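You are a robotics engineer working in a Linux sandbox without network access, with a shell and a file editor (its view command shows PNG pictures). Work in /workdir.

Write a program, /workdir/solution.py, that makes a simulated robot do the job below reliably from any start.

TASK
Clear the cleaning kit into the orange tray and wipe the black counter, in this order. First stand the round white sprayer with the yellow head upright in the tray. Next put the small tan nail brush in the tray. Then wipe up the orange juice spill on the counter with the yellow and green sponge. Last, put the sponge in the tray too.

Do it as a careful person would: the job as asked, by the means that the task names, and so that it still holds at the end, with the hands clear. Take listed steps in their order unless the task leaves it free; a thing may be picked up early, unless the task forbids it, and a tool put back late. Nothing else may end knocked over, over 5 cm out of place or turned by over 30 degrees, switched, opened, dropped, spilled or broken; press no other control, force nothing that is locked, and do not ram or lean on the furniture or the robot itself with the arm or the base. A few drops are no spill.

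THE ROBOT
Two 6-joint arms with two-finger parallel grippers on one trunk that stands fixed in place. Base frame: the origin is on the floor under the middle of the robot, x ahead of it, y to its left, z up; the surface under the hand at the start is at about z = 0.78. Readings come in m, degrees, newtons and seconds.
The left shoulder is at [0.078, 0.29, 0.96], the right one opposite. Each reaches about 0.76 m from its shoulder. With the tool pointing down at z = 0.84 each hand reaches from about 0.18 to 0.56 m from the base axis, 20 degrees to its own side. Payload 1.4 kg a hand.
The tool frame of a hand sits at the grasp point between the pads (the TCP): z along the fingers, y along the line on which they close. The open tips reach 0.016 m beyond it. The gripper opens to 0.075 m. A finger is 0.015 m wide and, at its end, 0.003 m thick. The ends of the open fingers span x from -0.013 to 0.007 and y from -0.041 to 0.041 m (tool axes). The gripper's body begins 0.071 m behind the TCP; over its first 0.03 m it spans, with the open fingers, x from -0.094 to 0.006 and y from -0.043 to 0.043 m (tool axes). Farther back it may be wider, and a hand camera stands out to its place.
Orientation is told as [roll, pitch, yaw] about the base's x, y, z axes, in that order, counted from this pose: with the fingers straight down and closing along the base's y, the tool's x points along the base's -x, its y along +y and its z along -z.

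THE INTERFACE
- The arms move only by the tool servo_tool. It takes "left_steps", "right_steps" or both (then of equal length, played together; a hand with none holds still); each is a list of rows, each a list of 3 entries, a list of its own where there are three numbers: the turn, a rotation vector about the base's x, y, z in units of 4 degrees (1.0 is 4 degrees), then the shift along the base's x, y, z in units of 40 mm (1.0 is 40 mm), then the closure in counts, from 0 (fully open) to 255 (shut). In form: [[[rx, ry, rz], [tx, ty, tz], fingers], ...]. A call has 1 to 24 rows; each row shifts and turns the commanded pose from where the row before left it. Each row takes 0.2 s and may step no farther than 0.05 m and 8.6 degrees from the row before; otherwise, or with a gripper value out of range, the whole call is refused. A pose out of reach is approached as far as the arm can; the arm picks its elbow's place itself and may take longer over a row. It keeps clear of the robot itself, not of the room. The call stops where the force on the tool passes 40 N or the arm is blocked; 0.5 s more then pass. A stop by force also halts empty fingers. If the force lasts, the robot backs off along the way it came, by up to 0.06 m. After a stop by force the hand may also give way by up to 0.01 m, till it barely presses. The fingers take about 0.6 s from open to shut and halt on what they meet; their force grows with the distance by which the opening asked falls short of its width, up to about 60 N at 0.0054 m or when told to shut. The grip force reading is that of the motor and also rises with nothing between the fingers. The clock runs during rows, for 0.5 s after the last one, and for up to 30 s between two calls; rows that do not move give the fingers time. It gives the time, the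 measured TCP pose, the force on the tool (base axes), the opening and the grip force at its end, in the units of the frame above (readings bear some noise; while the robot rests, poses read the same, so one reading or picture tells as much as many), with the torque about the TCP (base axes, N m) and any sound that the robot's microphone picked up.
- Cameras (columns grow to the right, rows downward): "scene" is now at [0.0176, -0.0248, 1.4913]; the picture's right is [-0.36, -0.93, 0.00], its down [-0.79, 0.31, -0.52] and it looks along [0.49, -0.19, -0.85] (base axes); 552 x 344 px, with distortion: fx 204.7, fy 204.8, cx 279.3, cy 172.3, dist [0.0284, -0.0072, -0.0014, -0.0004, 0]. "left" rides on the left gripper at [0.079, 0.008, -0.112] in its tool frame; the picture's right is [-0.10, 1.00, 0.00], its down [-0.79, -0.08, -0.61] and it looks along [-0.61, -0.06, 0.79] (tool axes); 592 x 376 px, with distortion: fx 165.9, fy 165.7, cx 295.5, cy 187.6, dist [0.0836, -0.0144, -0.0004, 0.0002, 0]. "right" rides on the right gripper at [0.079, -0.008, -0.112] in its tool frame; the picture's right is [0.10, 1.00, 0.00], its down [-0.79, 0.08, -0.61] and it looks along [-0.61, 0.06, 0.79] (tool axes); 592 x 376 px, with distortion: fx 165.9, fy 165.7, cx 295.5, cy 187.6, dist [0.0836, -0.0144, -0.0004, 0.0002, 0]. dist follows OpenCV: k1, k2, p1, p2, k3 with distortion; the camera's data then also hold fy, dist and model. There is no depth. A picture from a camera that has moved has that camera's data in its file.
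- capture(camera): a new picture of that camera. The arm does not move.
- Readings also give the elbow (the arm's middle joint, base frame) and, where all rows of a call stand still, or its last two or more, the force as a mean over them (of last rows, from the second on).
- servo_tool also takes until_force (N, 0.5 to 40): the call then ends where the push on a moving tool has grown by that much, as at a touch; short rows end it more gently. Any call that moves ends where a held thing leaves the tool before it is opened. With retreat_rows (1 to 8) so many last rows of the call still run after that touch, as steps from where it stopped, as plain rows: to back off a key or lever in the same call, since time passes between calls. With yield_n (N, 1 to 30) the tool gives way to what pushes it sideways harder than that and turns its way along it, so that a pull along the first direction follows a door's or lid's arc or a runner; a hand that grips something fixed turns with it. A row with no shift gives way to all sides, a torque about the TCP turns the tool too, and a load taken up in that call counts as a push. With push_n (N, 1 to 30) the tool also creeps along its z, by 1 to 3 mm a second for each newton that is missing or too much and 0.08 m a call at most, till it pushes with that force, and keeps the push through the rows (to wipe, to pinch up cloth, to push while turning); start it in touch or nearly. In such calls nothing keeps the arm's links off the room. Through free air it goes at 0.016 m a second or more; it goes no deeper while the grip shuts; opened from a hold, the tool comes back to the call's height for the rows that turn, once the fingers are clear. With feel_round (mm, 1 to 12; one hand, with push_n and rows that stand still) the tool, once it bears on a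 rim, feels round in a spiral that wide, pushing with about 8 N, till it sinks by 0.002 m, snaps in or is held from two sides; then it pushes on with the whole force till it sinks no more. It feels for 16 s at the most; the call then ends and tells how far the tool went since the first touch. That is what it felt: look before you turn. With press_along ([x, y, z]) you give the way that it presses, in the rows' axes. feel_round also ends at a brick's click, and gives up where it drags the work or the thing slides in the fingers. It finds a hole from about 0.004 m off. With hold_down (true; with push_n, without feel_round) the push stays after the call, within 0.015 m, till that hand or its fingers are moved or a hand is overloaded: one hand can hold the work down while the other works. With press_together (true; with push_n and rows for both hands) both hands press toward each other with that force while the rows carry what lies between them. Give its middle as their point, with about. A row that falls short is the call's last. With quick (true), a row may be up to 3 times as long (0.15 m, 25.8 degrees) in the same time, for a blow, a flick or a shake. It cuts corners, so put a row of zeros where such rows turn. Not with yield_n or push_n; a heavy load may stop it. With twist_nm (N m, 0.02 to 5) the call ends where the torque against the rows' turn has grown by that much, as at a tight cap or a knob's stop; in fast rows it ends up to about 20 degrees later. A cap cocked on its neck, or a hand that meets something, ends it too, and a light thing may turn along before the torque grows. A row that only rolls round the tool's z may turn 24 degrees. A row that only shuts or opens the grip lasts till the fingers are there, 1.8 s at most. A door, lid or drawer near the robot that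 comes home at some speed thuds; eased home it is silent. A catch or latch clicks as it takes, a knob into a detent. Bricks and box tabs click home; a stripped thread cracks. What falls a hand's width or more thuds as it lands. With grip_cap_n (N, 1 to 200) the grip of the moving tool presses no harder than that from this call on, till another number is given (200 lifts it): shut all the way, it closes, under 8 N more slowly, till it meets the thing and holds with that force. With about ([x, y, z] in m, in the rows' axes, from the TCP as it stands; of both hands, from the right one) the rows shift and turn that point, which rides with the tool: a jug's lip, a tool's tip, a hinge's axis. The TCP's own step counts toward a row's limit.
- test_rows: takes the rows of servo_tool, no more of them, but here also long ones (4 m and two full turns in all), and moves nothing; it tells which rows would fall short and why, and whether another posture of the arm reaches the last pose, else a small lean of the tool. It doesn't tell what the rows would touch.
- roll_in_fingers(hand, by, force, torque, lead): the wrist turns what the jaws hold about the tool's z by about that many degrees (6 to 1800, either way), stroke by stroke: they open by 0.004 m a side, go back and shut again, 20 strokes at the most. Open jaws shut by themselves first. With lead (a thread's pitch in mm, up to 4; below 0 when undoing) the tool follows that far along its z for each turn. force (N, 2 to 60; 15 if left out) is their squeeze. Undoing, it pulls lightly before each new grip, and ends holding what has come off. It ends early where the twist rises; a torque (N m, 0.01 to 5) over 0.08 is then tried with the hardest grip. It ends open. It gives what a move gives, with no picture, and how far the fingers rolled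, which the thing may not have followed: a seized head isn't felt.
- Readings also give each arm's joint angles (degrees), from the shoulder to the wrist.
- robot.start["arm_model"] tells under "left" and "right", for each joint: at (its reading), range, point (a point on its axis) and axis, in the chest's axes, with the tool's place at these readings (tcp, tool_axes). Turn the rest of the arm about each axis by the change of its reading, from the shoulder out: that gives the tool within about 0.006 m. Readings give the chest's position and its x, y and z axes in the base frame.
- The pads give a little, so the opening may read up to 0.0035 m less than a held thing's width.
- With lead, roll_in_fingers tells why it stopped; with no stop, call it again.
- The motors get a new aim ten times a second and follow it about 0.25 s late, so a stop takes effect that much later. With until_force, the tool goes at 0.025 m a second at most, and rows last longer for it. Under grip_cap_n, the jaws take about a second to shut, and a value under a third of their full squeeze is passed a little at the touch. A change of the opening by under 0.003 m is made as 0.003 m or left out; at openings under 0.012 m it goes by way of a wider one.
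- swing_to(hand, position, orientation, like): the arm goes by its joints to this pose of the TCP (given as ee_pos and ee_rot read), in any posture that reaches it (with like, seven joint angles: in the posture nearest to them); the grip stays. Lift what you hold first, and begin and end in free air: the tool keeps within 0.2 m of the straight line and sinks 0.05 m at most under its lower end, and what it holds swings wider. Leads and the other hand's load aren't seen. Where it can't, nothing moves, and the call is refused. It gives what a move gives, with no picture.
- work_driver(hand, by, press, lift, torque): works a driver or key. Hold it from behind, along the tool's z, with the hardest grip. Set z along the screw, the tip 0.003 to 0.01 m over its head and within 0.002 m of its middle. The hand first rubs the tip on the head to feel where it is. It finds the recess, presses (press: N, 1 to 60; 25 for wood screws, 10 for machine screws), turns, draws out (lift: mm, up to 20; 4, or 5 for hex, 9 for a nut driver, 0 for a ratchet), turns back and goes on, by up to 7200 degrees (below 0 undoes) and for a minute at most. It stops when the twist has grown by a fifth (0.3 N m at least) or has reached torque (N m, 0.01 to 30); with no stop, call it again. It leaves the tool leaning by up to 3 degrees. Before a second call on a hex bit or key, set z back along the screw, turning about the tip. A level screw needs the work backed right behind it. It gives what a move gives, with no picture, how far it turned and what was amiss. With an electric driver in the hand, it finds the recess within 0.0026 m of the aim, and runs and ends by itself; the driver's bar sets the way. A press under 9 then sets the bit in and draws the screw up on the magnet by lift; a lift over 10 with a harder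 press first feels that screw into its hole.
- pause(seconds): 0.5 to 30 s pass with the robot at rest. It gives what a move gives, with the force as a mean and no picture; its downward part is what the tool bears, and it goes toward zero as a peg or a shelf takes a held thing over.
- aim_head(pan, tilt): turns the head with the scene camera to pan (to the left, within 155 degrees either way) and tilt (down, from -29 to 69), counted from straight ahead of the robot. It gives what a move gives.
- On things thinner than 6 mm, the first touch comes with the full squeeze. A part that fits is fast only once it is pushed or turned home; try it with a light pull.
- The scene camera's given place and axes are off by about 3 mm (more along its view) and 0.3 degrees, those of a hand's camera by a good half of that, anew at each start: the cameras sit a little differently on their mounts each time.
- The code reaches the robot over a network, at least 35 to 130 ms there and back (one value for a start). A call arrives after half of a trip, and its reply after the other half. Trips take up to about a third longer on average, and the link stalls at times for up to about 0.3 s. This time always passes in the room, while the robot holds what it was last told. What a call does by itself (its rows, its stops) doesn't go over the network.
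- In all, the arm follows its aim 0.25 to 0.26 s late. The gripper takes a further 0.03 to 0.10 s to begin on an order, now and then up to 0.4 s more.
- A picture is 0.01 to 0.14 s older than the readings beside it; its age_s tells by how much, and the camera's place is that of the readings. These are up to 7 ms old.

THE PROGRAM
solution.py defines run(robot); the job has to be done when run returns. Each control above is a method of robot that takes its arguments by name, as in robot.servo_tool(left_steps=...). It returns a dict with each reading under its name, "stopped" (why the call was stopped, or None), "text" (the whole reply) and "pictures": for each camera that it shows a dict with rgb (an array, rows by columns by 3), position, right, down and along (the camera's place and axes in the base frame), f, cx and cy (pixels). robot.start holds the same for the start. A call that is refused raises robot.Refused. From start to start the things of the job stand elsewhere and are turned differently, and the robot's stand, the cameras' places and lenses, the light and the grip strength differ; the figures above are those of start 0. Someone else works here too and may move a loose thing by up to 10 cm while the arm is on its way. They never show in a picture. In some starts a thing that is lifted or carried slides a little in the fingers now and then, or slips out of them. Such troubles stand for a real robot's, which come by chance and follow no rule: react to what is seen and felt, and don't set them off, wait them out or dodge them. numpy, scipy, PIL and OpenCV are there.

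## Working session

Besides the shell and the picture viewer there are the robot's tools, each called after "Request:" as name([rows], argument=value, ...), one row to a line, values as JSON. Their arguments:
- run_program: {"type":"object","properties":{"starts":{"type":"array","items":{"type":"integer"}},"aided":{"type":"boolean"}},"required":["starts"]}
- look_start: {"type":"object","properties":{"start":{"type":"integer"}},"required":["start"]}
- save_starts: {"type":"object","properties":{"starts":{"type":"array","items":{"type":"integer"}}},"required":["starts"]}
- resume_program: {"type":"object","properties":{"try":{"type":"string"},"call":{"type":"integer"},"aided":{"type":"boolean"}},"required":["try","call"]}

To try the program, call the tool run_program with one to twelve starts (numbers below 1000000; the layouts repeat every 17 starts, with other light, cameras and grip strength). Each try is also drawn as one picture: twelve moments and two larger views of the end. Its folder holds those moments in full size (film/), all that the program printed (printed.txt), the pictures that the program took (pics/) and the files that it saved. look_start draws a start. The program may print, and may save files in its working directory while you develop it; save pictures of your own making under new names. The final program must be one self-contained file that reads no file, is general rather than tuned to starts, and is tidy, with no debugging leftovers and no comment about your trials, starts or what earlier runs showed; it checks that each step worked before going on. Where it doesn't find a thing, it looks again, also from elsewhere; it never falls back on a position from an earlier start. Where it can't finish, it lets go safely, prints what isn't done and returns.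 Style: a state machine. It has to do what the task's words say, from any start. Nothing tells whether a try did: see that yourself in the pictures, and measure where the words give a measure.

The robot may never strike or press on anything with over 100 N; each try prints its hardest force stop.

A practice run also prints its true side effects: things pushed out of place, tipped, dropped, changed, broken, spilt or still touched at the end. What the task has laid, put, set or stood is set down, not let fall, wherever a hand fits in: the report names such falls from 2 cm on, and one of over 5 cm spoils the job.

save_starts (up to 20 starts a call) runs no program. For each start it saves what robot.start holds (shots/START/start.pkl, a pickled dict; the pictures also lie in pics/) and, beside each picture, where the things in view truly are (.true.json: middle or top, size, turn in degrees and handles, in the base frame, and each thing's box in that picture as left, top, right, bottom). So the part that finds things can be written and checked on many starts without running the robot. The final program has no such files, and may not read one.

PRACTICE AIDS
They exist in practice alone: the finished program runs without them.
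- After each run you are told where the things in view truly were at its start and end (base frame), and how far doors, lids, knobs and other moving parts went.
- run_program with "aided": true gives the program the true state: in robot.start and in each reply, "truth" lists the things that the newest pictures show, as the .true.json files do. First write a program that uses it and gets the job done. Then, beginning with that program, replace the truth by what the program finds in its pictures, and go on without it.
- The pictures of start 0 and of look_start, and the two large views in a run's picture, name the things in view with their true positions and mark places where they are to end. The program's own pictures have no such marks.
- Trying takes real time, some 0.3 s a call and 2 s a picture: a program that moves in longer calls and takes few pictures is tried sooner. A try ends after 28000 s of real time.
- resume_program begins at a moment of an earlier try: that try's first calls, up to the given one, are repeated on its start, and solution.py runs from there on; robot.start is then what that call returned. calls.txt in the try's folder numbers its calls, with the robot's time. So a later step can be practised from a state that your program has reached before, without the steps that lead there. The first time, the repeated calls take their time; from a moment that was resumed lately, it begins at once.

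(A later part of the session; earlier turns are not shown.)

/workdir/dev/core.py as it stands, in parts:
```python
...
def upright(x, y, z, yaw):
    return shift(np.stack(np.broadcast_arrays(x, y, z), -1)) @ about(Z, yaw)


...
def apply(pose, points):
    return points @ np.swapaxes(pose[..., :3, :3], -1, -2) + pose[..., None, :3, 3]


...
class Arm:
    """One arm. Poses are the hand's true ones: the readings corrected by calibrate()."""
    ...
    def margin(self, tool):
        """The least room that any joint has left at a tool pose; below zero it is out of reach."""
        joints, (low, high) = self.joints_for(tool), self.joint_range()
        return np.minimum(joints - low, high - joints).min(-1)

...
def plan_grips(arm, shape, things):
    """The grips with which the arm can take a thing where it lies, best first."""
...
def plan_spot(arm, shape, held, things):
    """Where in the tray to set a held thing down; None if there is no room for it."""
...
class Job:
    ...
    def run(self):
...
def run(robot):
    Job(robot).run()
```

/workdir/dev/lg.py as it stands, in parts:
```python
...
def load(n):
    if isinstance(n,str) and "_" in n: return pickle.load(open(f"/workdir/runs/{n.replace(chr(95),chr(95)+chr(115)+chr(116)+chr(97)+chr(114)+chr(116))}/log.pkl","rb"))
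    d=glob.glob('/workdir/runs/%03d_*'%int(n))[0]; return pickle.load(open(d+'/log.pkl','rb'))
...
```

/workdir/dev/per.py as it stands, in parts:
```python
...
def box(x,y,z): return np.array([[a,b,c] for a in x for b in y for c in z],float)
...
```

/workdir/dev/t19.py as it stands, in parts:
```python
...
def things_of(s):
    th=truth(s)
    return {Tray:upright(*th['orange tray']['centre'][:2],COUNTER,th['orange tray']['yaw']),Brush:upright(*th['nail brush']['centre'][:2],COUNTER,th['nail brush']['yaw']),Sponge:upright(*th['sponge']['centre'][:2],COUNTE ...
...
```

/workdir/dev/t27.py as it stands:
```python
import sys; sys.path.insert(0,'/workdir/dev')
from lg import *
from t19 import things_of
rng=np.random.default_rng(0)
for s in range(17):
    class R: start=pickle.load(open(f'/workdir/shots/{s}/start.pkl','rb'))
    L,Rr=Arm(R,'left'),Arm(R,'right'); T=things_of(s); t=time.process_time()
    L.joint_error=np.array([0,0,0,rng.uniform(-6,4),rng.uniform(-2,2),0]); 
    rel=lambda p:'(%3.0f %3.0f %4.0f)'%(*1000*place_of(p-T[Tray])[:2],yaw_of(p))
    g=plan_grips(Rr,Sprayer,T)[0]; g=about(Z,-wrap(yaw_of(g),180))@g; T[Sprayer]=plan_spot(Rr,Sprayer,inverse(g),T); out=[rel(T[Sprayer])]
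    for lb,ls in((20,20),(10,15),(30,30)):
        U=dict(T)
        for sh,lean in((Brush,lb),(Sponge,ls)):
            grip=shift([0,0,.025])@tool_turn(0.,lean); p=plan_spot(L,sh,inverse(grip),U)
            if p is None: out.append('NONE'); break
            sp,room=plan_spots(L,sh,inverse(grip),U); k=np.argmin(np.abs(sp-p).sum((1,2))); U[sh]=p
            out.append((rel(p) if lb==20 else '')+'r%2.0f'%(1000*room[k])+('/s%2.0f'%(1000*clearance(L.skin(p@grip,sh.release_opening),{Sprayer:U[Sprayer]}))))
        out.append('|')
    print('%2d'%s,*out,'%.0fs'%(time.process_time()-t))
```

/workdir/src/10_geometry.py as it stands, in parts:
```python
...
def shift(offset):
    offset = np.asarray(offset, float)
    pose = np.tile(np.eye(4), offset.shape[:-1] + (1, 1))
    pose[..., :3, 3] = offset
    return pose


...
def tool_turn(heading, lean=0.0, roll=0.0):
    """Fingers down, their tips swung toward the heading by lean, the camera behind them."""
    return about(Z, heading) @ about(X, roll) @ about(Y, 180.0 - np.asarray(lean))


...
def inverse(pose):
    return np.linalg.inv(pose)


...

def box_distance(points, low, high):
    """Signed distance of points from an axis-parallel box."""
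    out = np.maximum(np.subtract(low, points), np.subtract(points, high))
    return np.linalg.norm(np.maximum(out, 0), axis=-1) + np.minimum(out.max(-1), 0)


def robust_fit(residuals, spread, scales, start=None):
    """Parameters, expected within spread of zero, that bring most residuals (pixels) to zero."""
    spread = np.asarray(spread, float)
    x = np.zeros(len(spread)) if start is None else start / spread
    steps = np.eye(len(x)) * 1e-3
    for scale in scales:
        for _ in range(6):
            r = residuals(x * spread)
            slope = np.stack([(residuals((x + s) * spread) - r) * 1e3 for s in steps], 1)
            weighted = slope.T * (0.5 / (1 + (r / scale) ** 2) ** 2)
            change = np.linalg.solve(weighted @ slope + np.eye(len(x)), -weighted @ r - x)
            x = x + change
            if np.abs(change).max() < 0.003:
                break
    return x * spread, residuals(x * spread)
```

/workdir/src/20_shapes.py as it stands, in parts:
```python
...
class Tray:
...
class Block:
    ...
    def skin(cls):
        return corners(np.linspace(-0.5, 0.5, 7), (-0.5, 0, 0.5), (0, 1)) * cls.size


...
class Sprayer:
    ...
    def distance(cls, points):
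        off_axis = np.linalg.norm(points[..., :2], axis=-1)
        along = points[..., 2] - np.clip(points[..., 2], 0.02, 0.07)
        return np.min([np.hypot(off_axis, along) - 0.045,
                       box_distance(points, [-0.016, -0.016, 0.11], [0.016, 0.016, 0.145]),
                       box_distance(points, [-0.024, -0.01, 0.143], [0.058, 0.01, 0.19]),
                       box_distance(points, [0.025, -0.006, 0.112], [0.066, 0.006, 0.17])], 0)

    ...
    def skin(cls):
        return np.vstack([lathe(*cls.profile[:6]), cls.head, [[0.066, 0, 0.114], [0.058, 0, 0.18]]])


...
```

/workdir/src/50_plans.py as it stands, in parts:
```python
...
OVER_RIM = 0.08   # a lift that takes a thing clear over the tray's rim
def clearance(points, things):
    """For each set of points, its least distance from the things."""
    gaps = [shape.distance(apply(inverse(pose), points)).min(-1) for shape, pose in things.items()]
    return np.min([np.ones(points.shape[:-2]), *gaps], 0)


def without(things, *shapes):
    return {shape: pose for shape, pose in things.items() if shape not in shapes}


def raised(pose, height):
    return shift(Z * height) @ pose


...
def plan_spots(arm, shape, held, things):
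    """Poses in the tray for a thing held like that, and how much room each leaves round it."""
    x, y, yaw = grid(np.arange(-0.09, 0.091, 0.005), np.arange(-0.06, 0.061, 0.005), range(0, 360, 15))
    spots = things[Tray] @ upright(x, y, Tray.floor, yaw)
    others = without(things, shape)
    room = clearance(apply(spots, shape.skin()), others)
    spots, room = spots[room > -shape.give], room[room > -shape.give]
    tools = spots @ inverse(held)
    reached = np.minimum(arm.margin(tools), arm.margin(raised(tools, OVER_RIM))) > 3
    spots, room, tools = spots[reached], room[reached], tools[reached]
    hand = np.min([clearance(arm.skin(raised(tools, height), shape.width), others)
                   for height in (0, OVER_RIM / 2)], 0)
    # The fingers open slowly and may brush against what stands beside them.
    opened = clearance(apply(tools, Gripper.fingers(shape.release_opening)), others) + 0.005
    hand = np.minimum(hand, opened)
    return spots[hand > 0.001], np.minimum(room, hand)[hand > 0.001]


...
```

```bash
cd /workdir; cat src/40_arm.py
```

```text
# ---------------------------------------------------------------- arms

class Arm:
    """One arm. Poses are the hand's true ones: the readings corrected by calibrate()."""

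    SHOULDER, UPPER, FORE, KINK, WRIST = 0.02, 0.264, 0.25224, 13.76, 0.074
    TOOL = shift([0.044, 0, 0.1663])
    # Joint ranges; the elbow's ends short of being stretched.
    LOW = np.array([-148.0, -88, 26, -88, 2, -118])
    HIGH = np.array([173.0, 118, 175, 88, 178, 118])
    WRIST_MOTOR = apply(about(Y, -90), lathe((0.036, -0.03), (0.036, 0.03), (0.036, 0.076))[::2])

    def __init__(self, robot, side):
        self.robot, self.side = robot, side
        self.sign = 1 if side == "right" else -1
        self.base = shift(np.add(robot.start["chest position"], [0.06, -0.3 * self.sign, 0]))
        self.joint_error, self.base_error = np.zeros(6), np.zeros(3)
        self.closure = 0
        self.load = self.held = None
        self.calibrated = False
        self.take_readings(robot.start)
        self.mount = inverse(self.read_pose) @ View(robot.start["pictures"][side]).pose

    def take_readings(self, reply):
        self.read_pose = shift(reply[self.side + "_ee_pos"])
        rotation = Rotation.from_euler("xyz", reply[self.side + "_ee_rot"], degrees=True)
        self.read_pose[:3, :3] = rotation.as_matrix() * [-1, 1, -1]
        self.opening = reply[self.side + "_opening"]
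        self.grip_force = reply[self.side + "_grip_force"]

    def holds(self):
        return self.opening > 0.008 and self.grip_force > 2.0

    # Kinematics of the ideal arm.

    def frames(self, joints):
        """Poses of the shoulder, the elbow, the forearm's end, the wrist's middle and the tool."""
        q = np.moveaxis(joints, -1, 0)
        chain = [self.base @ about(Z, self.sign * q[0]) @ shift(X * self.SHOULDER)]
        for angle, length in ((q[1], self.UPPER), (q[2] - self.KINK, self.FORE),
                              (q[3] + self.KINK, self.WRIST)):
            chain.append(chain[-1] @ about(Y, angle) @ shift(Z * length))
        hand = about(X, self.sign * (q[4] - 90)) @ about(Z, self.sign * q[5]) @ self.TOOL
        return chain + [chain[-1] @ hand]

    def solve(self, tool):
        """Joints for a tool pose; a pose out of reach gives joints out of range."""
        local = inverse(self.base) @ tool @ inverse(self.TOOL)
        azimuth = np.degrees(np.arctan2(local[..., 1, 3], local[..., 0, 3]))
        local = about(Z, -azimuth) @ local
        pitch = np.arctan2(local[..., 0, 2], local[..., 2, 2]) % (2 * np.pi)
        out = local[..., 0, 3] - self.WRIST * np.sin(pitch) - self.SHOULDER
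        up = local[..., 2, 3] - self.WRIST * np.cos(pitch)
        bend = np.arccos(np.clip((out ** 2 + up ** 2 - self.UPPER ** 2 - self.FORE ** 2)
                                 / (2 * self.UPPER * self.FORE), -1, 1))
        upper = np.arctan2(out, up) - np.arctan2(self.FORE * np.sin(bend),
                                                 self.UPPER + self.FORE * np.cos(bend))
        pitch, upper, bend = np.degrees([pitch, upper, bend])
        hand = about(Y, -pitch) @ local
        swing = np.degrees(np.arctan2(-hand[..., 1, 2], hand[..., 2, 2]))
        spin = np.degrees(np.arctan2(-hand[..., 0, 1], hand[..., 0, 0]))
        return np.stack([self.sign * azimuth, upper, bend + self.KINK, pitch - upper - bend - self.KINK,
                         90 + self.sign * swing, self.sign * spin], -1)

    # Kinematics of the real arm.

    def joints_for(self, tool):
        return self.solve(shift(-self.base_error) @ tool)

    def pose_for(self, joints):
        return shift(self.base_error) @ self.frames(joints)[-1]

    def joint_range(self):
        return self.LOW + np.maximum(self.joint_error, 0), self.HIGH + np.minimum(self.joint_error, 0)

    def margin(self, tool):
        """The least room that any joint has left at a tool pose; below zero it is out of reach."""
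        joints, (low, high) = self.joints_for(tool), self.joint_range()
        return np.minimum(joints - low, high - joints).min(-1)

    def nearest(self, tool, spare=3.0):
        """The joints within range that come nearest to a tool pose."""
        low, high = self.joint_range()
        return np.clip(self.joints_for(tool), low + spare, high - spare)

    def bearing(self, point):
        offset = point - place_of(self.base)
        return np.degrees(np.arctan2(offset[..., 1], offset[..., 0]))

    @property
    def pose(self):
        return self.pose_for(self.solve(self.read_pose) + self.joint_error)

    def skin(self, tool, opening):
        """Points on the hand and the wrist."""
        wrist = shift(self.base_error) @ self.frames(self.joints_for(tool))[-2]
        return np.concatenate([apply(tool, np.vstack([Gripper.fingers(opening), Gripper.body(opening)])),
                               apply(wrist, self.WRIST_MOTOR)], -2)

    def spine(self, tool):
        """Points along the middle of the arm and the hand."""
        chain = [place_of(frame) + self.base_error for frame in self.frames(self.joints_for(tool))]
        return np.stack([first + share * (last - first) for first, last in zip(chain, chain[1:])
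                         for share in np.linspace(0.2, 1, 5)], -2)

    # Sight.

    def look(self):
        """A view from the hand's camera, with the camera where it truly is."""
        picture = self.robot.capture(camera=self.side)["pictures"][self.side]
        view = View(picture, inverse(self.mount), self.opening)
        self.read_pose = view.pose @ inverse(self.mount)
        view.pose = self.pose @ self.mount
        return view

    def calibrate(self, sightings, tray):
        """Fit the arm's errors to sightings of the tray, each (view, pose as read, outline rays).

        Returns whether the fit explains what was seen.
        """
        read = np.stack([sighting[1] for sighting in sightings])
        joints = self.solve(read)

        def errors(x):
            """The readings are off mainly in orientation, so the base makes up for the place."""
            return x[:6], x[6:] + place_of(read - self.frames(joints + x[:6])[-1]).mean(0)

        def residuals(x):
            self.joint_error, self.base_error = errors(x)
            gaps = []
            for tool, (view, _, rays) in zip(self.pose_for(joints + x[:6]), sightings):
                view.pose = tool @ self.mount
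                gaps.append(view.gaps(tray, Tray.parts["orange"], rays[::3]))
            return np.concatenate(gaps)

        _, gaps = robust_fit(residuals, (0.6, 0.6, 0.6, 3, 3, 3, 0.008, 0.008, 0.005), (25, 10, 4, 1.5))
        self.calibrated = np.mean(np.abs(gaps) < 2.0) > 0.7
        if not self.calibrated:
            self.joint_error, self.base_error = np.zeros(6), np.zeros(3)
        return self.calibrated

    # Motion.

    def play(self, rows, **options):
        reply = self.robot.servo_tool(**{self.side + "_steps": rows}, **options)
        self.take_readings(reply)
        return reply["stopped"]

    def play_through(self, aims, **options):
        """Go through poses as they are read; returns why it stopped, if so, and the poses left.

        The rows count from where the hand is, so they also make up for how it trailed before.
        """
        fine = [self.read_pose]
        for aim in aims:
            fine.extend(between(fine[-1], aim, 0.045, 8.0))
        rows = [[(rotvec / 4).tolist(), (offset / 0.04).tolist(), self.closure]
                for rotvec, offset in map(difference, fine, fine[1:])]
        for first in range(0, len(rows), 24):
            stopped = self.play(rows[first:first + 24], **options)
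            if stopped:
                row = re.search(r"row (\d+)", stopped)
                return stopped, fine[first + (int(row[1]) if row else 1):]
        return None, []

    def follow(self, path, **options):
        """Lead the hand along the poses, one a row; returns why it stopped early, if it did.

        A soft thing that gives in the fingers can be reported as lost; then the hand goes on.
        """
        aims = self.frames(self.joints_for(np.asarray(path)) - self.joint_error)[-1]
        for _ in range(6):
            stopped, aims = self.play_through(aims, **options)
            if not (stopped and "left the tool" in stopped and self.holds()):
                break
        return stopped

    def move(self, goal, step=0.012, **options):
        return self.follow(between(self.pose, goal, step, 4.0), **options)

    def settle(self, goal, tolerance=0.002):
        """Close the gap that the soft joints leave."""
        for _ in range(3):
            rotvec, offset = difference(self.pose, goal)
            if np.linalg.norm(offset) < tolerance and np.linalg.norm(rotvec) < 1.5:
                break
            stopped = self.move(goal)
            if stopped:
                return stopped
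        return None

    def set_fingers(self, opening, rows=4, **options):
        self.closure = int(np.clip(round(255 * (1 - opening / Gripper.widest)), 0, 255))
        return self.play([[[0, 0, 0], [0, 0, 0], self.closure]] * rows, **options)
```

```bash
cd /workdir; cat src/60_job.py; cat dev/wrap.py dev/build.py dev/mk.py dev/lg.py
```

```text
# ---------------------------------------------------------------- the job

def unhindered(stopped):
    if stopped:
        raise Setback(stopped)


class Job:
    """The state machine: each state is a method that returns the next one.

    survey -> calibrate -> reach -> grasp -> stow -> survey, for each thing in turn. With the sponge,
    wipe and inspect come before stow. A setback leads to recover, and from there back to survey.
    """

    HEAD_POSES = ((0, 55), (25, 55), (-25, 55), (0, 42), (0, 66))
    PATIENCE = 7   # tries at one step

    def __init__(self, robot):
        self.robot = robot
        self.arms = Arm(robot, "right"), Arm(robot, "left")
        self.head = None
        self.things, self.spill, self.clutter = {}, None, None
        self.arm = self.shape = self.grip = self.aim = None
        self.tries, self.wipes = {}, 0

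    def run(self):
        state, setbacks = self.survey, 0
        while state is not None:
            try:
                state = state()
            except (Setback, self.robot.Refused) as setback:
                print(f"Setback in {state.__name__}: {setback}")
                setbacks += 1
                state = self.recover if setbacks < 4 * self.PATIENCE else self.give_up

    # What is known.

    def stowed(self, shape):
        return shape in self.things and in_tray(self.things[shape], self.things[Tray])

    def wiped(self):
        return self.spill is not None and len(self.spill.juice) == 0

    def steps_left(self):
        """The steps that are not done, in their order, each with the thing that it takes."""
        steps = (("stand the sprayer in the tray", Sprayer, self.stowed(Sprayer)),
                 ("put the nail brush in the tray", Brush, self.stowed(Brush)),
                 ("wipe up the juice", Sponge, self.wiped()),
                 ("put the sponge in the tray", Sponge, self.stowed(Sponge)))
        return [(words, shape) for words, shape, done in steps if not done]

    def note(self, shape, pose):
        inside = shape is not Tray and in_tray(pose, self.things[Tray])
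        self.things[shape] = standing(pose, COUNTER + Tray.floor * inside)

    # Looking.

    def scene(self, head=HEAD_POSES[0]):
        if head != self.head:
            self.robot.aim_head(pan=head[0], tilt=head[1])
            self.head = head
        return View(self.robot.capture(camera="scene")["pictures"]["scene"])

    def take_stock(self, view):
        """Add what a view shows to the things that are known."""
        for shape in (Tray, Sprayer, Brush, Sponge):
            if shape not in self.things and (shape is Tray or Tray in self.things):
                pose = find_tray(view) if shape is Tray else find_thing(view, shape, self.things[Tray])
                if pose is not None:
                    self.note(shape, pose)

    def take_stock_of_spill(self, view):
        if self.spill is None:
            self.spill = Spill.find(view, self.things)
            if self.spill is not None:
                self.clutter = Clutter(view, self.things, self.spill)
        elif self.stowed(Sponge):
            self.spill.look_again(view, self.things, self.clutter)

    def look_closely(self):
        """The wanted thing's pose as the hand's camera sees it, height included."""
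        view, shape, last = self.arm.look(), self.shape, self.things[self.shape]
        pose = find_thing(view, shape, self.things[Tray], last)
        if pose is None:
            raise Setback(f"the {shape.name} is not where it was")
        pose = pose if shape is Sprayer else aligned(pose, last)
        self.note(shape, pose)
        return standing(pose, pose[2, 3])

    def check_load(self):
        """See that the hand still holds its load, and how; returns the hand's view."""
        arm = self.arm
        if not arm.holds():
            raise Setback(f"the {arm.load.name} is not in the hand")
        view = arm.look()
        held = find_held(view, arm.load, arm.pose, arm.held) if arm.load is Sprayer else None
        if held is not None:
            arm.held = held
        return view

    def tray_has_moved(self):
        """Look at the tray past the arm; if it has been moved, what is in it has moved along."""
        last = self.things[Tray]
        tray = find_tray(self.scene(), last)
        if tray is None or not differ(last, aligned(tray, last), 0.012, 4):
            return False
        for shape in [shape for shape in self.things if self.stowed(shape)]:
            self.things[shape] = aligned(tray, last) @ inverse(last) @ self.things[shape]
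        return True

    # Moving.

    def travel(self, arm, goal, lowest=0.0):
        obstacles = without(self.things, arm.load)
        if self.clutter is not None:
            obstacles[self.clutter] = np.eye(4)
        unhindered(arm.follow(plan_route(arm, goal, obstacles, lowest)))

    def park(self, arm):
        goal = shift([0.25, -0.46 * arm.sign, 1.03]) @ tool_turn(-40.0 * arm.sign, 12.0)
        if np.linalg.norm(place_of(goal - arm.pose)) > 0.05:
            self.travel(arm, goal, 0.0 if Sprayer in self.things else 1.04)

    def set_down(self, spot):
        """From above a spot, lower the load onto it, let go and draw the hand back."""
        arm, shape = self.arm, self.arm.load
        for height in (0.025, 0.012):
            unhindered(arm.move(raised(spot @ inverse(arm.held), height), 0.008))
            self.check_load()
        unhindered(arm.settle(raised(spot @ inverse(arm.held), 0.012)))
        unhindered(arm.move(raised(spot @ inverse(arm.held), -0.005), 0.004))
        rest, arm.load, self.things[shape] = arm.pose, None, spot
        if shape is Sponge:
            self.shed_sponge(rest)
        else:
            arm.set_fingers(shape.release_opening)
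        unhindered(arm.move(rest @ shape.approach))

    def shed_sponge(self, rest):
        """Open the fingers and see that the sponge stays behind, as it may cling to one of them."""
        arm = self.arm
        for _ in range(3):
            arm.set_fingers(Sponge.size[1])
            arm.set_fingers(Sponge.release_opening, 2)
            before = arm.look()
            region = grown(before.silhouette(arm.pose @ arm.held, Sponge.parts["sponge"]), 8)
            unhindered(arm.move(rest @ shift(0.8 * place_of(Sponge.approach))))
            areas = [(view.mask("sponge") & region).sum() for view in (before, arm.look())]
            if areas[1] <= 0.85 * areas[0]:
                return
            unhindered(arm.move(rest))
            arm.set_fingers(0.8 * Sponge.size[1])
        raise Setback("the sponge clings to the fingers")

    # The states.

    def survey(self):
        """With the hands out of the way, see how things stand and choose the next step."""
        for arm in self.arms:
            self.park(arm)
        self.things = {}
        for head in self.HEAD_POSES:
            view = self.scene(head)
            self.take_stock(view)
            if self.stowed(Sprayer) and self.stowed(Brush):
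                self.take_stock_of_spill(view)
            if not self.steps_left():
                return self.finish
            step, self.shape = self.steps_left()[0]
            if self.shape in self.things and (self.shape is not Sponge or self.spill is not None):
                break
        self.tries[step] = self.tries.get(step, 0) + 1
        if self.tries[step] > self.PATIENCE:
            return self.give_up
        if self.shape not in self.things or (self.shape is Sponge and self.spill is None):
            raise Setback(f"cannot see what it takes to {step}")
        place = place_of(self.things[self.shape])
        for self.arm in sorted(self.arms, key=lambda arm: np.linalg.norm(place - place_of(arm.base))):
            if plan_grips(self.arm, self.shape, self.things):
                return self.reach if self.arm.calibrated else self.calibrate
        raise Setback(f"the {self.shape.name} is out of reach")

    def calibrate(self):
        """Find the arm's errors by looking at the tray from several sides."""
        arm, sightings = self.arm, []
        for tool in plan_tray_views(arm, self.things):
            self.travel(arm, tool)
            view = arm.look()
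            sightings.extend((view, arm.read_pose, view.outline(patch))
                             for patch in blobs(view.mask("orange"), 500)[:1])
        if self.tray_has_moved():
            raise Setback("the tray has been moved")
        if not sightings or not arm.calibrate(sightings, self.things[Tray]):
            raise Setback(f"the {arm.side} hand's camera does not see the tray as it should")
        return self.reach

    def reach(self):
        """Bring the open hand to where it has the thing in close view."""
        arm, shape = self.arm, self.shape
        arm.set_fingers(shape.approach_opening, 1)
        for _ in range(4):
            grips = plan_grips(arm, shape, self.things)
            if not grips:
                raise Setback(f"the {shape.name} is out of reach")
            self.grip, expected = grips[0], self.things[shape]
            self.travel(arm, raised(expected @ self.grip @ shape.approach, shape.headroom))
            self.aim = self.look_closely()
            if not differ(expected, self.aim, 0.025, 15):
                return self.grasp
        raise Setback(f"the {shape.name} does not stay in its place")

    def grasp(self):
        """Close in on the thing, looking on the way, take it and lift it."""
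        arm, shape = self.arm, self.shape
        for share in (1.0, 0.55) if shape.headroom else (0.55,):
            station = self.aim @ self.grip @ shift(share * place_of(shape.approach))
            unhindered(arm.move(station) or arm.settle(station))
            last, self.aim = self.aim, self.look_closely()
            if differ(last, self.aim, 0.015, 20):
                raise Setback(f"the {shape.name} has been moved")
        unhindered(arm.move(self.aim @ self.grip, 0.007) or arm.settle(self.aim @ self.grip, 0.003))
        arm.set_fingers(shape.grip_opening, 6)
        if not arm.holds():
            raise Setback(f"the fingers have missed the {shape.name}")
        tool = inverse(self.aim) @ arm.pose
        centred = about(Z, -wrap(yaw_of(tool), 180)) @ shift(-Y * tool[1, 3]) @ tool
        arm.load, arm.held = shape, inverse(centred)
        unhindered(arm.move(raised(arm.pose, 0.025), 0.008))
        self.check_load()
        if shape is not Sponge:
            return self.stow
        if is_awkward(self.grip):
            return self.set_aside
        return self.stow if self.wiped() else self.wipe

    def set_aside(self):
        """Set the load down on the counter, where it can be taken with a better grip."""
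        arm = self.arm
        spot = plan_counter_spot(arm, self.aim, self.things, self.clutter, self.spill)
        self.travel(arm, raised(spot @ inverse(arm.held), 0.03))
        self.set_down(spot)
        return self.survey

    def wipe(self):
        """Rub the sponge to and fro over the juice, harder each time that some is left."""
        arm, depth = self.arm, 0.008 + 0.003 * min(self.wipes, 3)
        self.wipes += 1
        strokes = plan_strokes(arm, self.spill.juice, self.things, self.clutter)
        if not strokes:
            raise Setback("the sponge cannot get at the juice")
        for ends in strokes:
            near, far = sorted(ends @ inverse(arm.held), key=lambda end: np.linalg.norm(place_of(end - arm.pose)))
            start = between(near, far, 0.02)[0]
            self.travel(arm, raised(start, 0.025))
            path = [arm.pose]
            for station in (start, far, near, between(near, far, 0.06)[0]):
                path.extend(between(path[-1], raised(station, -depth), 0.015))
            path.extend(between(path[-1], raised(path[-1], 0.03 + depth), 0.01))
            unhindered(arm.follow(path[1:]))
            self.check_load()
        return self.inspect

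    def inspect(self):
        """Hold the sponge aside and see whether any juice is left."""
        arm, eye = self.arm, place_of(self.scene().pose)
        self.travel(arm, plan_lookout(arm, eye, self.spill, self.things, self.clutter))
        self.spill.look_again(self.scene(), {**self.things, Sponge: arm.pose @ arm.held}, self.clutter)
        return self.stow if self.wiped() or self.wipes >= self.PATIENCE else self.wipe

    def stow(self):
        """Carry the load to a free spot in the tray and set it down there."""
        arm, shape = self.arm, self.arm.load
        for _ in range(4):
            held, spot = arm.held, plan_spot(arm, shape, arm.held, self.things)
            if spot is None:
                raise Setback(f"held like this, the {shape.name} finds no room in the tray")
            self.travel(arm, raised(spot @ inverse(held), OVER_RIM))
            self.check_load()
            if not self.tray_has_moved() and not differ(inverse(held), inverse(arm.held), 0.008, 6):
                self.set_down(spot)
                return self.survey
        raise Setback(f"the {shape.name} does not stay as it is held")

    def recover(self):
        """Get the hand free and empty."""
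        arm = self.arm
        if arm is None:
            return self.survey
        if arm.load and arm.holds():
            return self.set_aside
        self.things.pop(arm.load, None)
        arm.load = None
        if arm.pose[2, 3] < 1.0:
            arm.set_fingers(self.shape.release_opening)
            arm.move(arm.pose_for(arm.nearest(arm.pose @ self.shape.approach)))
        return self.survey

    def give_up(self):
        """Lower what is still held till it rests, let go, and tell what is not done."""
        for arm in self.arms:
            try:
                if arm.load and arm.holds():
                    underside = apply(arm.pose @ arm.held, arm.load.skin())[:, 2].min()
                    arm.move(raised(arm.pose, COUNTER - underside), until_force=8)
                    arm.set_fingers(arm.load.release_opening)
                    arm.move(arm.pose @ arm.load.approach)
                arm.load = None
                self.park(arm)
            except (Setback, self.robot.Refused) as setback:
                print(f"The {arm.side} hand stays where it is: {setback}")
        print("Not done:", "; ".join(words for words, _ in self.steps_left()))

    def finish(self):
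        print("Done: the counter is wiped and the kit is in the tray.")


def run(robot):
    Job(robot).run()


# ================================================================ DEV WRAPPER
import pickle, traceback, time
np.set_printoptions(precision=4, suppress=True, linewidth=200)
_TRACE = []


def trace(*a):
    _TRACE.append(" ".join(map(str, a)))


class Logged:
    def __init__(self, robot):
        self._robot, self.start, self.Refused = robot, robot.start, robot.Refused
        self.log = [("start", {}, robot.start)]

    def __getattr__(self, name):
        def call(**kw):
            reply = getattr(self._robot, name)(**kw)
            self.log.append((name, kw, reply))
            n = len(self.log) - 1
            if name == "capture":
                trace(f"  #{n} capture {kw['camera']}")
            else:
                side = "left" if "left_steps" in kw else "right" if "right_steps" in kw else kw.get("hand", "left")
                extra = [l for l in reply["text"].split("\n") if not any(l.startswith(k) for k in ("time_s", "left_", "right_", "chest", "head")) and "joints allow" not in l]
                opts = {k: v for k, v in kw.items() if not k.endswith("steps")}
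                trace(f"  #{n} t{reply.get('time_s')} {name[:5]} {side[0]} x{len(kw.get(side + '_steps', []))} {opts or ''}", *(reply.get(side + k) for k in ("_ee_pos", "_ee_rot", "_wrist_force", "_opening", "_grip_force")), reply.get("stopped") or "", extra or "")
            return reply
        return call


def _wrapped(inner):
    def run(robot):
        logged = Logged(robot)
        try:
            inner(logged)
        except Exception:
            print(traceback.format_exc())
        finally:
            trace("cpu", time.process_time())
            pickle.dump(logged.log, open("log.pkl", "wb"))
            open("trace.txt", "w").write("\n".join(_TRACE) + "\n")
    return run


if "run" in globals():
    run = _wrapped(run)


_look = Arm.look


def _logged_look(self):
    view = _look(self)
    log = getattr(self.robot, "log", None)
    if log is not None:
        log[-1][1].update(cam=view.pose.copy(), hand=self.pose, opening=self.opening, errors=(self.joint_error, self.base_error), load=self.load and self.load.__name__, held=getattr(self, "held", None))
    return view


Arm.look = _logged_look


def _short(p):
    return None if p is None else "(%.3f %.3f %.3f y%.0f t%.0f)" % (*place_of(p), yaw_of(p), tilt_of(p))


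def _state(name):
    inner = getattr(Job, name)

    def state(self):
        log = self.robot.log
        snap = dict(things={k.__name__: v for k, v in self.things.items()}, shape=self.shape and self.shape.__name__, grip=self.grip, aim=self.aim, side=self.arm and self.arm.side,
                    arms={a.side: dict(joint_error=a.joint_error, base_error=a.base_error, closure=a.closure, load=a.load and a.load.__name__, held=a.held, calibrated=a.calibrated, read_pose=a.read_pose, opening=a.opening, grip_force=a.grip_force) for a in self.arms},
                    spill=self.spill and dict(vars(self.spill)), clutter=self.clutter and dict(vars(self.clutter)))
        log[-1][1].setdefault("states", []).append((name, snap))
        trace("STATE", name, snap["shape"], {k: _short(v) for k, v in snap["things"].items()}, "juice", self.spill and len(self.spill.juice), "cpu %.1f" % time.process_time())
        try:
            return inner(self)
        except Setback as e:
            trace("SETBACK", e)
            raise
    state.__name__ = name
    setattr(Job, name, state)


for _n in "survey search calibrate reach grasp set_aside wipe inspect stow recover give_up finish right_it".split():
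    if hasattr(Job, _n):
        _state(_n)


def _traced(owner, name, show):
    inner = owner[name] if isinstance(owner, dict) else getattr(owner, name)

    def f(*a, **k):
        out = inner(*a, **k)
        trace("   ", name, show(out, *a))
        return out
    if isinstance(owner, dict):
        owner[name] = f
    else:
        setattr(owner, name, f)


_traced(globals(), "find_held", lambda o, v, s, t, h: None if o is None else difference(inverse(h), inverse(o)))
_traced(globals(), "plan_spot", lambda o, *a: _short(o))
_traced(globals(), "plan_counter_spot", lambda o, *a: _short(o))
_traced(globals(), "plan_strokes", lambda o, *a: [[_short(e) for e in s] for s in o])
_traced(globals(), "plan_grips", lambda o, *a: o and "lean %.0f roll %.0f yaw %.0f" % (*np.degrees(np.arcsin(o[0][:2, 2])), yaw_of(o[0])))
_traced(globals(), "find_tray", lambda o, *a: _short(o))
_traced(Job, "look_closely", lambda o, *a: _short(o))
_traced(Arm, "calibrate", lambda o, a, *r: (o, a.joint_error, a.base_error))
import glob, sys
src=''.join(open(f).read() for f in sorted(glob.glob('/workdir/src/[0-9]*.py')))
open('/workdir/dev/core.py','w').write(src)
mode=sys.argv[1] if len(sys.argv)>1 else 'dev'
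if mode=='final': open('/workdir/solution.py','w').write(src)
elif mode!='core': open('/workdir/solution.py','w').write(src+open('/workdir/dev/wrap.py').read()+(open(sys.argv[2]).read() if len(sys.argv)>2 else ''))
"""mk.py RUN CALL extra.py : build a dev solution that resumes RUN at CALL with the job's state restored."""
import sys,base64,pickle,subprocess; sys.path.insert(0,'/workdir/dev')
subprocess.run(['python3','/workdir/dev/build.py','core'])
from lg import *
log=load(sys.argv[1]); n=int(sys.argv[2])
name,snap=[s for e in log[:n+1] for s in e[1].get('states',[])][-1]
print('state',name,[ (i,s[0]) for i,e in enumerate(log) for s in e[1].get('states',[])])
blob=base64.b85encode(__import__('zlib').compress(pickle.dumps(snap))).decode()
open('/workdir/dev/_tmp.py','w').write(f'''
import base64,zlib
def restore(robot):
    s=pickle.loads(zlib.decompress(base64.b85decode({blob!r})))
    readings=robot.pause(seconds=0.5); robot.start=dict(readings,pictures={{c:robot.capture(camera=c)['pictures'][c] for c in ('left','right')}})
    J=Job(robot); G=globals(); J.things={{G[k]:v for k,v in s['things'].items()}}; J.shape=s['shape'] and G[s['shape']]; J.grip,J.aim=s['grip'],s['aim']
    for a in J.arms:
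        d=s['arms'][a.side]
        a.joint_error,a.base_error,a.closure,a.held,a.calibrated=d['joint_error'],d['base_error'],d['closure'],d['held'],d['calibrated']; a.load=d['load'] and G[d['load']]
        if a.side==s['side']: J.arm=a
    if s['spill']:
        J.spill=Spill.__new__(Spill); vars(J.spill).update(s['spill']); J.clutter=Clutter.__new__(Clutter); vars(J.clutter).update(s['clutter'])
    return J,{name!r}
'''+open(sys.argv[3]).read())
subprocess.run(['python3','/workdir/dev/build.py','dev','/workdir/dev/_tmp.py'])
import sys,glob,time; sys.path.insert(0,'/workdir/dev')
from core import *
import pickle
np.set_printoptions(precision=4,suppress=True,linewidth=190)
def load(n):
    if isinstance(n,str) and "_" in n: return pickle.load(open(f"/workdir/runs/{n.replace(chr(95),chr(95)+chr(115)+chr(116)+chr(97)+chr(114)+chr(116))}/log.pkl","rb"))
    d=glob.glob('/workdir/runs/%03d_*'%int(n))[0]; return pickle.load(open(d+'/log.pkl','rb'))
def view(log,i):
    name,kw,r=log[i]; c=kw['camera']; pic=r['pictures'][c]
    if c=='scene': return View(pic)
    V=View(pic,inverse(kw['cam'])@kw['hand'],kw['opening']); V.pose=kw['cam']; V.hand=kw['hand']; return V
def pic(log,i,scale=1.,gamma=.7,crop=None):
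    name,kw,r=log[i]; im=r['pictures'][kw['camera']]['rgb'][:,:,::-1]
    im=(255*np.clip(im/210.,0,1)**gamma).astype(np.uint8)
    im=cv2.resize(im,None,fx=scale,fy=scale,interpolation=cv2.INTER_CUBIC)
    return im
def draw(im,V,shape,pose,scale=1.,col=(0,255,0)):
    if pose is None: return im
    for solids in shape.parts.values():
        for s in solids:
            h=cv2.convexHull(((V.project(apply(pose,s))+.5)*scale-.5).astype(np.float32))
            cv2.polylines(im,[np.round(h*8).astype(np.int32)],True,col,1,cv2.LINE_AA,3)
    return im
def sheet(ims,cols=2,labels=None,name='a'):
    H=max(i.shape[0] for i in ims); W=max(i.shape[1] for i in ims); out=np.zeros((H*-(-len(ims)//cols),W*cols,3),np.uint8)
    for k,im in enumerate(ims):
        y,x=k//cols*H,k%cols*W; out[y:y+im.shape[0],x:x+im.shape[1]]=im
        if labels is not None: cv2.putText(out,str(labels[k]),(x+4,y+16),0,.55,(0,255,255),2)
    cv2.imwrite(f'/workdir/viz/{name}.png',out)
def top(log,i,c=(.42,.22),half=.14,px=.0008,gain=150.,gamma=.7,V=None):
    V=V or view(log,i); name,kw,r=log[i]; im=r['pictures'][kw['camera']]['rgb'][:,:,::-1]
    a=np.arange(half,-half,-px); Yy,Xx=np.meshgrid(a+c[1],a+c[0]); P=np.stack([Xx,Yy,Xx*0+COUNTER],-1)
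    u=V.project(P.reshape(-1,3)).reshape(*Xx.shape,2).astype(np.float32)
    o=cv2.remap(im,u[...,0],u[...,1],cv2.INTER_CUBIC); o=(255*np.clip(o/gain,0,1)**gamma).astype(np.uint8)
    for x in np.arange(-1,1,.05):
        for y in np.arange(-1,1,.05):
            cv2.circle(o,(int(round((c[1]+half-y)/px)),int(round((c[0]+half-x)/px))),1,(0,255,0) if round(x*20)%2 or round(y*20)%2 else (0,0,255),-1)
    return o
if __name__=='__main__':
    log=load(sys.argv[1]); ids=[int(a) for a in sys.argv[2:]]
    sheet([pic(log,i) for i in ids],2 if len(ids)<7 else 3,ids)
```

```bash
cd /workdir; python3 - <<'E'
s=open('src/10_geometry.py').read()
old=s[s.index('def box_distance'):s.index('def robust_fit')]
new='''def box_distance(points, low, high):
    """Signed distance of points from an axis-parallel box."""
    out = np.array([np.maximum(a - p, p - b) for p, a, b in zip(np.moveaxis(points, -1, 0), low, high)])
    return np.sqrt((np.maximum(out, 0) ** 2).sum(0)) + np.minimum(out.max(0), 0)


'''
s=s.replace(old,new)
open('src/10_geometry.py','w').write(s)
s=open('src/20_shapes.py').read()
s=s.replace("off_axis = np.linalg.norm(points[..., :2], axis=-1)","off_axis = np.hypot(points[..., 0], points[..., 1])")
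open('src/20_shapes.py','w').write(s)
E
python3 dev/build.py core
cat > dev/t28.py <<'E'
import sys; sys.path.insert(0,'/workdir/dev')
from lg import *
from t19 import things_of
import cProfile,pstats
s=2
class R: start=pickle.load(open(f'/workdir/shots/{s}/start.pkl','rb'))
L,Rr=Arm(R,'left'),Arm(R,'right'); T=things_of(s)
def f():
    t=time.process_time()
    g=plan_grips(Rr,Sprayer,T)[0]; T[Sprayer]=plan_spot(Rr,Sprayer,inverse(g),T); print(time.process_time()-t)
    grip=shift([0,0,.025])@tool_turn(0.,20)
    T[Brush]=plan_spot(L,Brush,inverse(grip),T); print(time.process_time()-t)
    T[Sponge]=plan_spot(L,Sponge,inverse(grip),T); print(time.process_time()-t)
cProfile.run('f()','/tmp/p'); pstats.Stats('/tmp/p').sort_stats('tottime').print_stats(8)
E
timeout 120 python3 dev/t28.py | tail -22
```

```text
1.0299984819999999
2.7159502349999998
3.6685261089999996
Thu Dec 24 15:15:56 2026    /tmp/p

         23111 function calls in 3.745 seconds

   Ordered by: internal time
   List reduced from 156 to 8 due to restriction <8>

   ncalls  tottime  percall  cumtime  percall filename:lineno(function)
      288    1.385    0.005    1.865    0.006 /workdir/dev/core.py:140(box_distance)
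      275    1.055    0.004    1.057    0.004 /workdir/dev/core.py:78(apply)
      871    0.383    0.000    0.383    0.000 {method 'reduce' of 'numpy.ufunc' objects}
     1160    0.235    0.000    0.235    0.000 {built-in method numpy.array}
       12    0.216    0.018    0.971    0.081 /workdir/dev/core.py:242(distance)
       17    0.093    0.005    0.824    0.048 /workdir/dev/core.py:175(distance)
       23    0.045    0.002    0.078    0.003 /workdir/dev/core.py:712(solve)
```

```bash
cd /workdir; python3 - <<'E'
s=open('src/50_plans.py').read()
old=s[s.index('    spots = things[Tray] @ upright(x, y, Tray.floor, yaw)'):s.index('    hand = np.min([clearance(arm.skin(raised(tools, height)')]
new='''    spots, others = things[Tray] @ upright(x, y, Tray.floor, yaw), without(things, shape)
    tools = spots @ inverse(held)
    spots = spots[np.minimum(arm.margin(tools), arm.margin(raised(tools, OVER_RIM))) > 3]
    for points in (shape.skin()[::10], shape.skin()):
        room = clearance(apply(spots, points), others)
        spots, room = spots[room > -shape.give], room[room > -shape.give]
    tools = spots @ inverse(held)
'''
s=s.replace(old,new)
open('src/50_plans.py','w').write(s)
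E
python3 dev/build.py core; timeout 120 python3 dev/t28.py | head -3;  timeout 500 python3 dev/t27.py
```

```text
0.3488015899999999
2.0290581750000003
2.779826432
 0 ( 67 -30   19) (-33  43    4)r12/s14 (-48 -33    4)r15/s18 | r11/s12 r11/s12 | r12/s12 r13/s37 | 11s
 1 ( 23 -70   35) ( 49  47  -85)r 8/s 8 (-19  34  -85)r10/s12 | r 9/s12 r 9/s22 | r12/s12 r13/s20 | 13s
 2 ( 35 -65   30) ( 40  50  -75)r11/s14 (-35  35  -90)r10/s 8 | r11/s12 r 7/s11 | r12/s15 r13/s22 | 10s
 3 ( 35 -65   45) ( 40  55  -75)r 8/s 8 (-25  30  -75)r10/s12 | r 9/s12 r 9/s15 | r12/s12 r13/s20 | 16s
 4 ( 34 -66   29) ( 46  54  -91)r11/s14 (-29  46  -91)r15/s14 | r11/s12 r 9/s 9 | r12/s15 r13/s22 | 15s
 5 ( 26 -69   22) ( 52  48  -98)r11/s14 (-23  49  -98)r15/s14 | r11/s12 r 9/s 9 | r12/s15 r13/s22 | 12s
 6 ( 43 -60   37) ( 38  60  -83)r11/s14 (-35  41  -83)r15/s14 | r 9/s12 r11/s11 | r12/s15 r13/s22 | 16s
 7 ( 35 -65   30) ( 45  55  -90)r11/s14 (-30  45  -90)r15/s14 | r11/s12 r 9/s 9 | r12/s15 r13/s22 | 16s
 8 ( 42 -61   36) ( 39  59  -84)r11/s14 (-35  42  -84)r15/s14 | r 9/s12 r11/s11 | r12/s15 r13/s22 | 16s
 9 ( 36 -64   46) ( 39  56  -74)r 8/s 8 (-26  30  -74)r10/s12 | r 9/s12 r 9/s20 | r12/s12 r13/s20 | 16s
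10 ( 35 -65   30) (-50   5  -90)r 9/s10 ( 25  45  -75)r13/s13 | r 9/s12 r11/s11 | r12/s15 r13/s22 | 9s
11 ( 35 -65   30) ( 45  55  -90)r11/s14 (-30  45  -90)r15/s14 | r 9/s12 r11/s11 | r12/s15 r13/s22 | 15s
12 ( 35 -65   30) ( 45  55  -90)r11/s14 (-30  45  -90)r15/s14 | r11/s12 r 9/s 9 | r12/s15 r13/s22 | 15s
13 ( 20 -65   30) ( 45  55  -90)r11/s14 (-30  50  -90)r15/s18 | r 8/s12 r 7/s10 | r12/s15 r13/s30 | 11s
14 ( 29 -68   25) ( 50  51  -95)r11/s14 (-26  47  -95)r15/s14 | r11/s12 r 9/s 9 | r12/s15 r13/s22 | 15s
15 ( 35 -65   30) ( 45  55  -90)r11/s14 (-30  45  -90)r15/s14 | r 9/s12 r11/s11 | r12/s15 r13/s22 | 13s
16 ( 35 -65   30) (-45  25  -90)r12/s12 ( 30  55  -90)r11/s14 | r 9/s12 r11/s11 | r12/s15 r13/s22 | 10s
```

```bash
cd /workdir; cat dev/tr.sh; grep -n "SETBACK\|STATE" runs/013_start4/trace.txt | cut -c1-150; tail -40 runs/013_start4/trace.txt | cut -c1-200
```

```text
#!/bin/bash
# brief trace of a run
sed -E 's/^(STATE [a-z_]+ [A-Za-z]+) .*(juice [A-Za-z0-9]+).*/\1 \2/' /workdir/runs/$1/trace.txt | grep -v -E "^  #[0-9]+ (capture|t[0-9.]+ [a-z_]+ . x[0-9]+ .*[0-9] +$)" | grep -v -E "find_tray|plan_grips" | cut -c1-${2:-170}
1:STATE survey None {} juice None cpu 0.4
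8:STATE calibrate Sprayer {'Tray': '(0.457 0.033 0.780 y89 t0)', 'Sprayer': '(0.468 -0.217 0.780 y89 t0)', 'Brush': '(0.373 0.316 0.780 y7 t0)', 'Spon
18:STATE reach Sprayer {'Tray': '(0.457 0.033 0.780 y89 t0)', 'Sprayer': '(0.468 -0.217 0.780 y89 t0)', 'Brush': '(0.373 0.316 0.780 y7 t0)', 'Sponge'
24:STATE grasp Sprayer {'Tray': '(0.457 0.033 0.780 y89 t0)', 'Sprayer': '(0.468 -0.221 0.780 y91 t0)', 'Brush': '(0.373 0.316 0.780 y7 t0)', 'Sponge'
39:STATE stow Sprayer {'Tray': '(0.457 0.033 0.780 y89 t0)', 'Sprayer': '(0.468 -0.218 0.780 y89 t0)', 'Brush': '(0.373 0.316 0.780 y7 t0)', 'Sponge':
55:STATE survey Sprayer {'Tray': '(0.457 0.033 0.780 y89 t0)', 'Sprayer': '(0.487 -0.027 0.784 y29 t0)', 'Brush': '(0.373 0.316 0.780 y7 t0)', 'Sponge
60:STATE calibrate Brush {'Tray': '(0.457 0.033 0.780 y89 t0)', 'Sprayer': '(0.492 -0.028 0.784 y29 t0)', 'Brush': '(0.373 0.316 0.780 y7 t0)', 'Spong
70:STATE reach Brush {'Tray': '(0.457 0.033 0.780 y89 t0)', 'Sprayer': '(0.492 -0.028 0.784 y29 t0)', 'Brush': '(0.373 0.316 0.780 y7 t0)', 'Sponge': 
84:STATE grasp Brush {'Tray': '(0.457 0.033 0.780 y89 t0)', 'Sprayer': '(0.492 -0.028 0.784 y29 t0)', 'Brush': '(0.457 0.362 0.780 y7 t0)', 'Sponge': 
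96:STATE stow Brush {'Tray': '(0.457 0.033 0.780 y89 t0)', 'Sprayer': '(0.492 -0.028 0.784 y29 t0)', 'Brush': '(0.457 0.361 0.780 y7 t0)', 'Sponge': '
110:STATE survey Brush {'Tray': '(0.457 0.033 0.780 y89 t0)', 'Sprayer': '(0.492 -0.028 0.784 y29 t0)', 'Brush': '(0.498 0.083 0.784 y-76 t0)', 'Spong
115:STATE reach Sponge {'Tray': '(0.457 0.033 0.780 y89 t0)', 'Sprayer': '(0.493 -0.028 0.784 y32 t0)', 'Brush': '(0.502 0.081 0.784 y102 t0)', 'Spong
121:STATE grasp Sponge {'Tray': '(0.457 0.033 0.780 y89 t0)', 'Sprayer': '(0.493 -0.028 0.784 y32 t0)', 'Brush': '(0.502 0.081 0.784 y102 t0)', 'Spong
131:STATE set_aside Sponge {'Tray': '(0.457 0.033 0.780 y89 t0)', 'Sprayer': '(0.493 -0.028 0.784 y32 t0)', 'Brush': '(0.502 0.081 0.784 y102 t0)', 'S
146:STATE survey Sponge {'Tray': '(0.457 0.033 0.780 y89 t0)', 'Sprayer': '(0.493 -0.028 0.784 y32 t0)', 'Brush': '(0.502 0.081 0.784 y102 t0)', 'Spon
151:STATE reach Sponge {'Tray': '(0.457 0.033 0.780 y89 t0)', 'Sprayer': '(0.492 -0.028 0.784 y28 t0)', 'Brush': '(0.502 0.081 0.784 y102 t0)', 'Spong
158:STATE grasp Sponge {'Tray': '(0.457 0.033 0.780 y89 t0)', 'Sprayer': '(0.492 -0.028 0.784 y28 t0)', 'Brush': '(0.502 0.081 0.784 y102 t0)', 'Spong
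172:STATE wipe Sponge {'Tray': '(0.457 0.033 0.780 y89 t0)', 'Sprayer': '(0.492 -0.028 0.784 y28 t0)', 'Brush': '(0.502 0.081 0.784 y102 t0)', 'Sponge
185:STATE inspect Sponge {'Tray': '(0.457 0.033 0.780 y89 t0)', 'Sprayer': '(0.492 -0.028 0.784 y28 t0)', 'Brush': '(0.502 0.081 0.784 y102 t0)', 'Spo
189:STATE stow Sponge {'Tray': '(0.457 0.033 0.780 y89 t0)', 'Sprayer': '(0.492 -0.028 0.784 y28 t0)', 'Brush': '(0.502 0.081 0.784 y102 t0)', 'Sponge
223:SETBACK the sponge clings to the fingers
224:STATE recover Sponge {'Tray': '(0.457 0.033 0.780 y89 t0)', 'Sprayer': '(0.492 -0.028 0.784 y28 t0)', 'Brush': '(0.502 0.081 0.784 y102 t0)', 'Spo
227:STATE survey Sponge {'Tray': '(0.457 0.033 0.780 y89 t0)', 'Sprayer': '(0.492 -0.028 0.784 y28 t0)', 'Brush': '(0.502 0.081 0.784 y102 t0)', 'Spon
232:STATE finish Sponge {'Tray': '(0.457 0.033 0.780 y89 t0)', 'Sprayer': '(0.493 -0.028 0.784 y29 t0)', 'Brush': '(0.503 0.081 0.784 y104 t0)', 'Spon
  #134 capture scene
    find_tray (0.457 0.034 0.780 y89 t0)
  #135 t204.5 servo l x8  [0.4187, 0.0647, 0.8453] [1.9, -21.3, -89.7] [4.3, -2.4, 0.9] 0.0418 4.9  
  #136 capture left
  #137 t205.8 servo l x3  [0.4196, 0.0652, 0.8311] [1.6, -21.1, -89.5] [2.9, -1.7, 1.1] 0.0418 5.3  
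  #138 capture left
  #139 t206.7 servo l x1  [0.418, 0.066, 0.8282] [1.4, -20.6, -90.1] [-1.1, 0.6, 0.9] 0.0418 5.0  
  #140 t208.3 servo l x5  [0.4191, 0.0649, 0.819] [2.2, -20.8, -90.2] [-0.5, -0.5, 5.4] 0.0422 6.0  
  #141 t210.3 servo l x4  [0.4193, 0.0657, 0.8203] [2.2, -20.8, -90.2] [-1.1, -0.5, 0.9] 0.064 0.0  
  #142 t211.5 servo l x2  [0.4192, 0.0656, 0.8204] [2.2, -20.8, -90.2] [-0.7, 1.0, -1.2] 0.0751 0.0  
  #143 capture left
  #144 t213.2 servo l x5  [0.4123, 0.0876, 0.8497] [0.4, -19.4, -89.3] [0.1, -0.3, -3.1] 0.0751 0.1  
  #145 capture left
  #146 t214.7 servo l x4  [0.426, 0.065, 0.8331] [3.8, -21.8, -91.1] [2.0, -0.2, 2.6] 0.0751 0.2  
  #147 t216.3 servo l x4  [0.426, 0.0645, 0.8323] [4.0, -21.9, -91.2] [0.2, 0.4, 1.8] 0.0514 1.3  
  #148 t217.9 servo l x4  [0.4258, 0.0644, 0.8322] [4.1, -21.8, -91.2] [0.8, -0.1, 2.1] 0.0644 0.2  
  #149 t219.1 servo l x2  [0.4255, 0.0639, 0.8322] [4.0, -21.9, -91.3] [0.9, 0.2, 2.0] 0.0751 0.0  
  #150 capture left
  #151 t220.6 servo l x4  [0.413, 0.0866, 0.8588] [0.6, -19.8, -89.4] [0.4, -1.3, -2.3] 0.0751 0.1  
  #152 capture left
  #153 t222.1 servo l x4  [0.4259, 0.0651, 0.8334] [3.6, -21.7, -90.7] [4.1, -0.6, 1.7] 0.0751 0.1  
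  #154 t223.7 servo l x4  [0.4253, 0.0652, 0.8324] [3.5, -21.8, -90.7] [0.6, 0.2, 2.3] 0.0511 1.4  
  #155 t225.3 servo l x4  [0.4249, 0.0654, 0.8316] [3.4, -21.7, -90.7] [-1.0, 0.0, 1.4] 0.0644 0.5  
  #156 t226.5 servo l x2  [0.4254, 0.0653, 0.8316] [3.5, -21.8, -90.7] [-0.2, 0.9, 2.1] 0.0751 0.0  
  #157 capture left
  #158 t228.0 servo l x4  [0.4131, 0.0859, 0.8576] [0.8, -20.0, -89.5] [-0.6, -0.4, -2.5] 0.0751 0.1  
  #159 capture left
  #160 t229.5 servo l x4  [0.4258, 0.0668, 0.8338] [3.8, -21.6, -90.9] [3.4, 0.6, 1.4] 0.0751 0.0  
  #161 t231.3 servo l x4  [0.4259, 0.067, 0.8327] [3.8, -21.7, -91.0] [0.7, -0.4, 1.3] 0.0511 1.5  
SETBACK the sponge clings to the fingers
STATE recover Sponge {'Tray': '(0.457 0.033 0.780 y89 t0)', 'Sprayer': '(0.492 -0.028 0.784 y28 t0)', 'Brush': '(0.502 0.081 0.784 y102 t0)', 'Sponge': '(0.427 0.074 0.784 y89 t0)'} juice 0 cpu 8.3
  #162 t232.9 servo l x4  [0.4256, 0.0667, 0.8326] [3.8, -21.6, -91.0] [-1.6, 1.4, 1.4] 0.0751 0.1  
  #163 t234.7 servo l x6  [0.4206, 0.093, 0.8847] [2.3, -20.4, -90.2] [-0.3, -0.6, -4.7] 0.0751 0.1  
STATE survey Sponge {'Tray': '(0.457 0.033 0.780 y89 t0)', 'Sprayer': '(0.492 -0.028 0.784 y28 t0)', 'Brush': '(0.502 0.081 0.784 y102 t0)', 'Sponge': '(0.427 0.074 0.784 y89 t0)'} juice 0 cpu 8.3
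  #164 t240.1 servo l x24  [0.3327, 0.4152, 1.0155] [0.7, -15.4, 7.7] [-0.5, 0.4, -1.2] 0.0751 0.0  
  #165 t242.6 servo l x9  [0.2521, 0.4628, 1.0429] [1.0, -15.2, 40.5] [2.7, 0.9, 2.0] 0.0751 0.1  
  #166 capture scene
    find_tray (0.457 0.033 0.780 y89 t0)
STATE finish Sponge {'Tray': '(0.457 0.033 0.780 y89 t0)', 'Sprayer': '(0.493 -0.028 0.784 y29 t0)', 'Brush': '(0.503 0.081 0.784 y104 t0)', 'Sponge': '(0.435 0.068 0.784 y98 t0)'} juice 0 cpu 8.7
cpu 8.658015124
```

```bash
cd /workdir; python3 dev/lg.py 013_4 138 143 145 150 152 159
```

```text
(no output)
```

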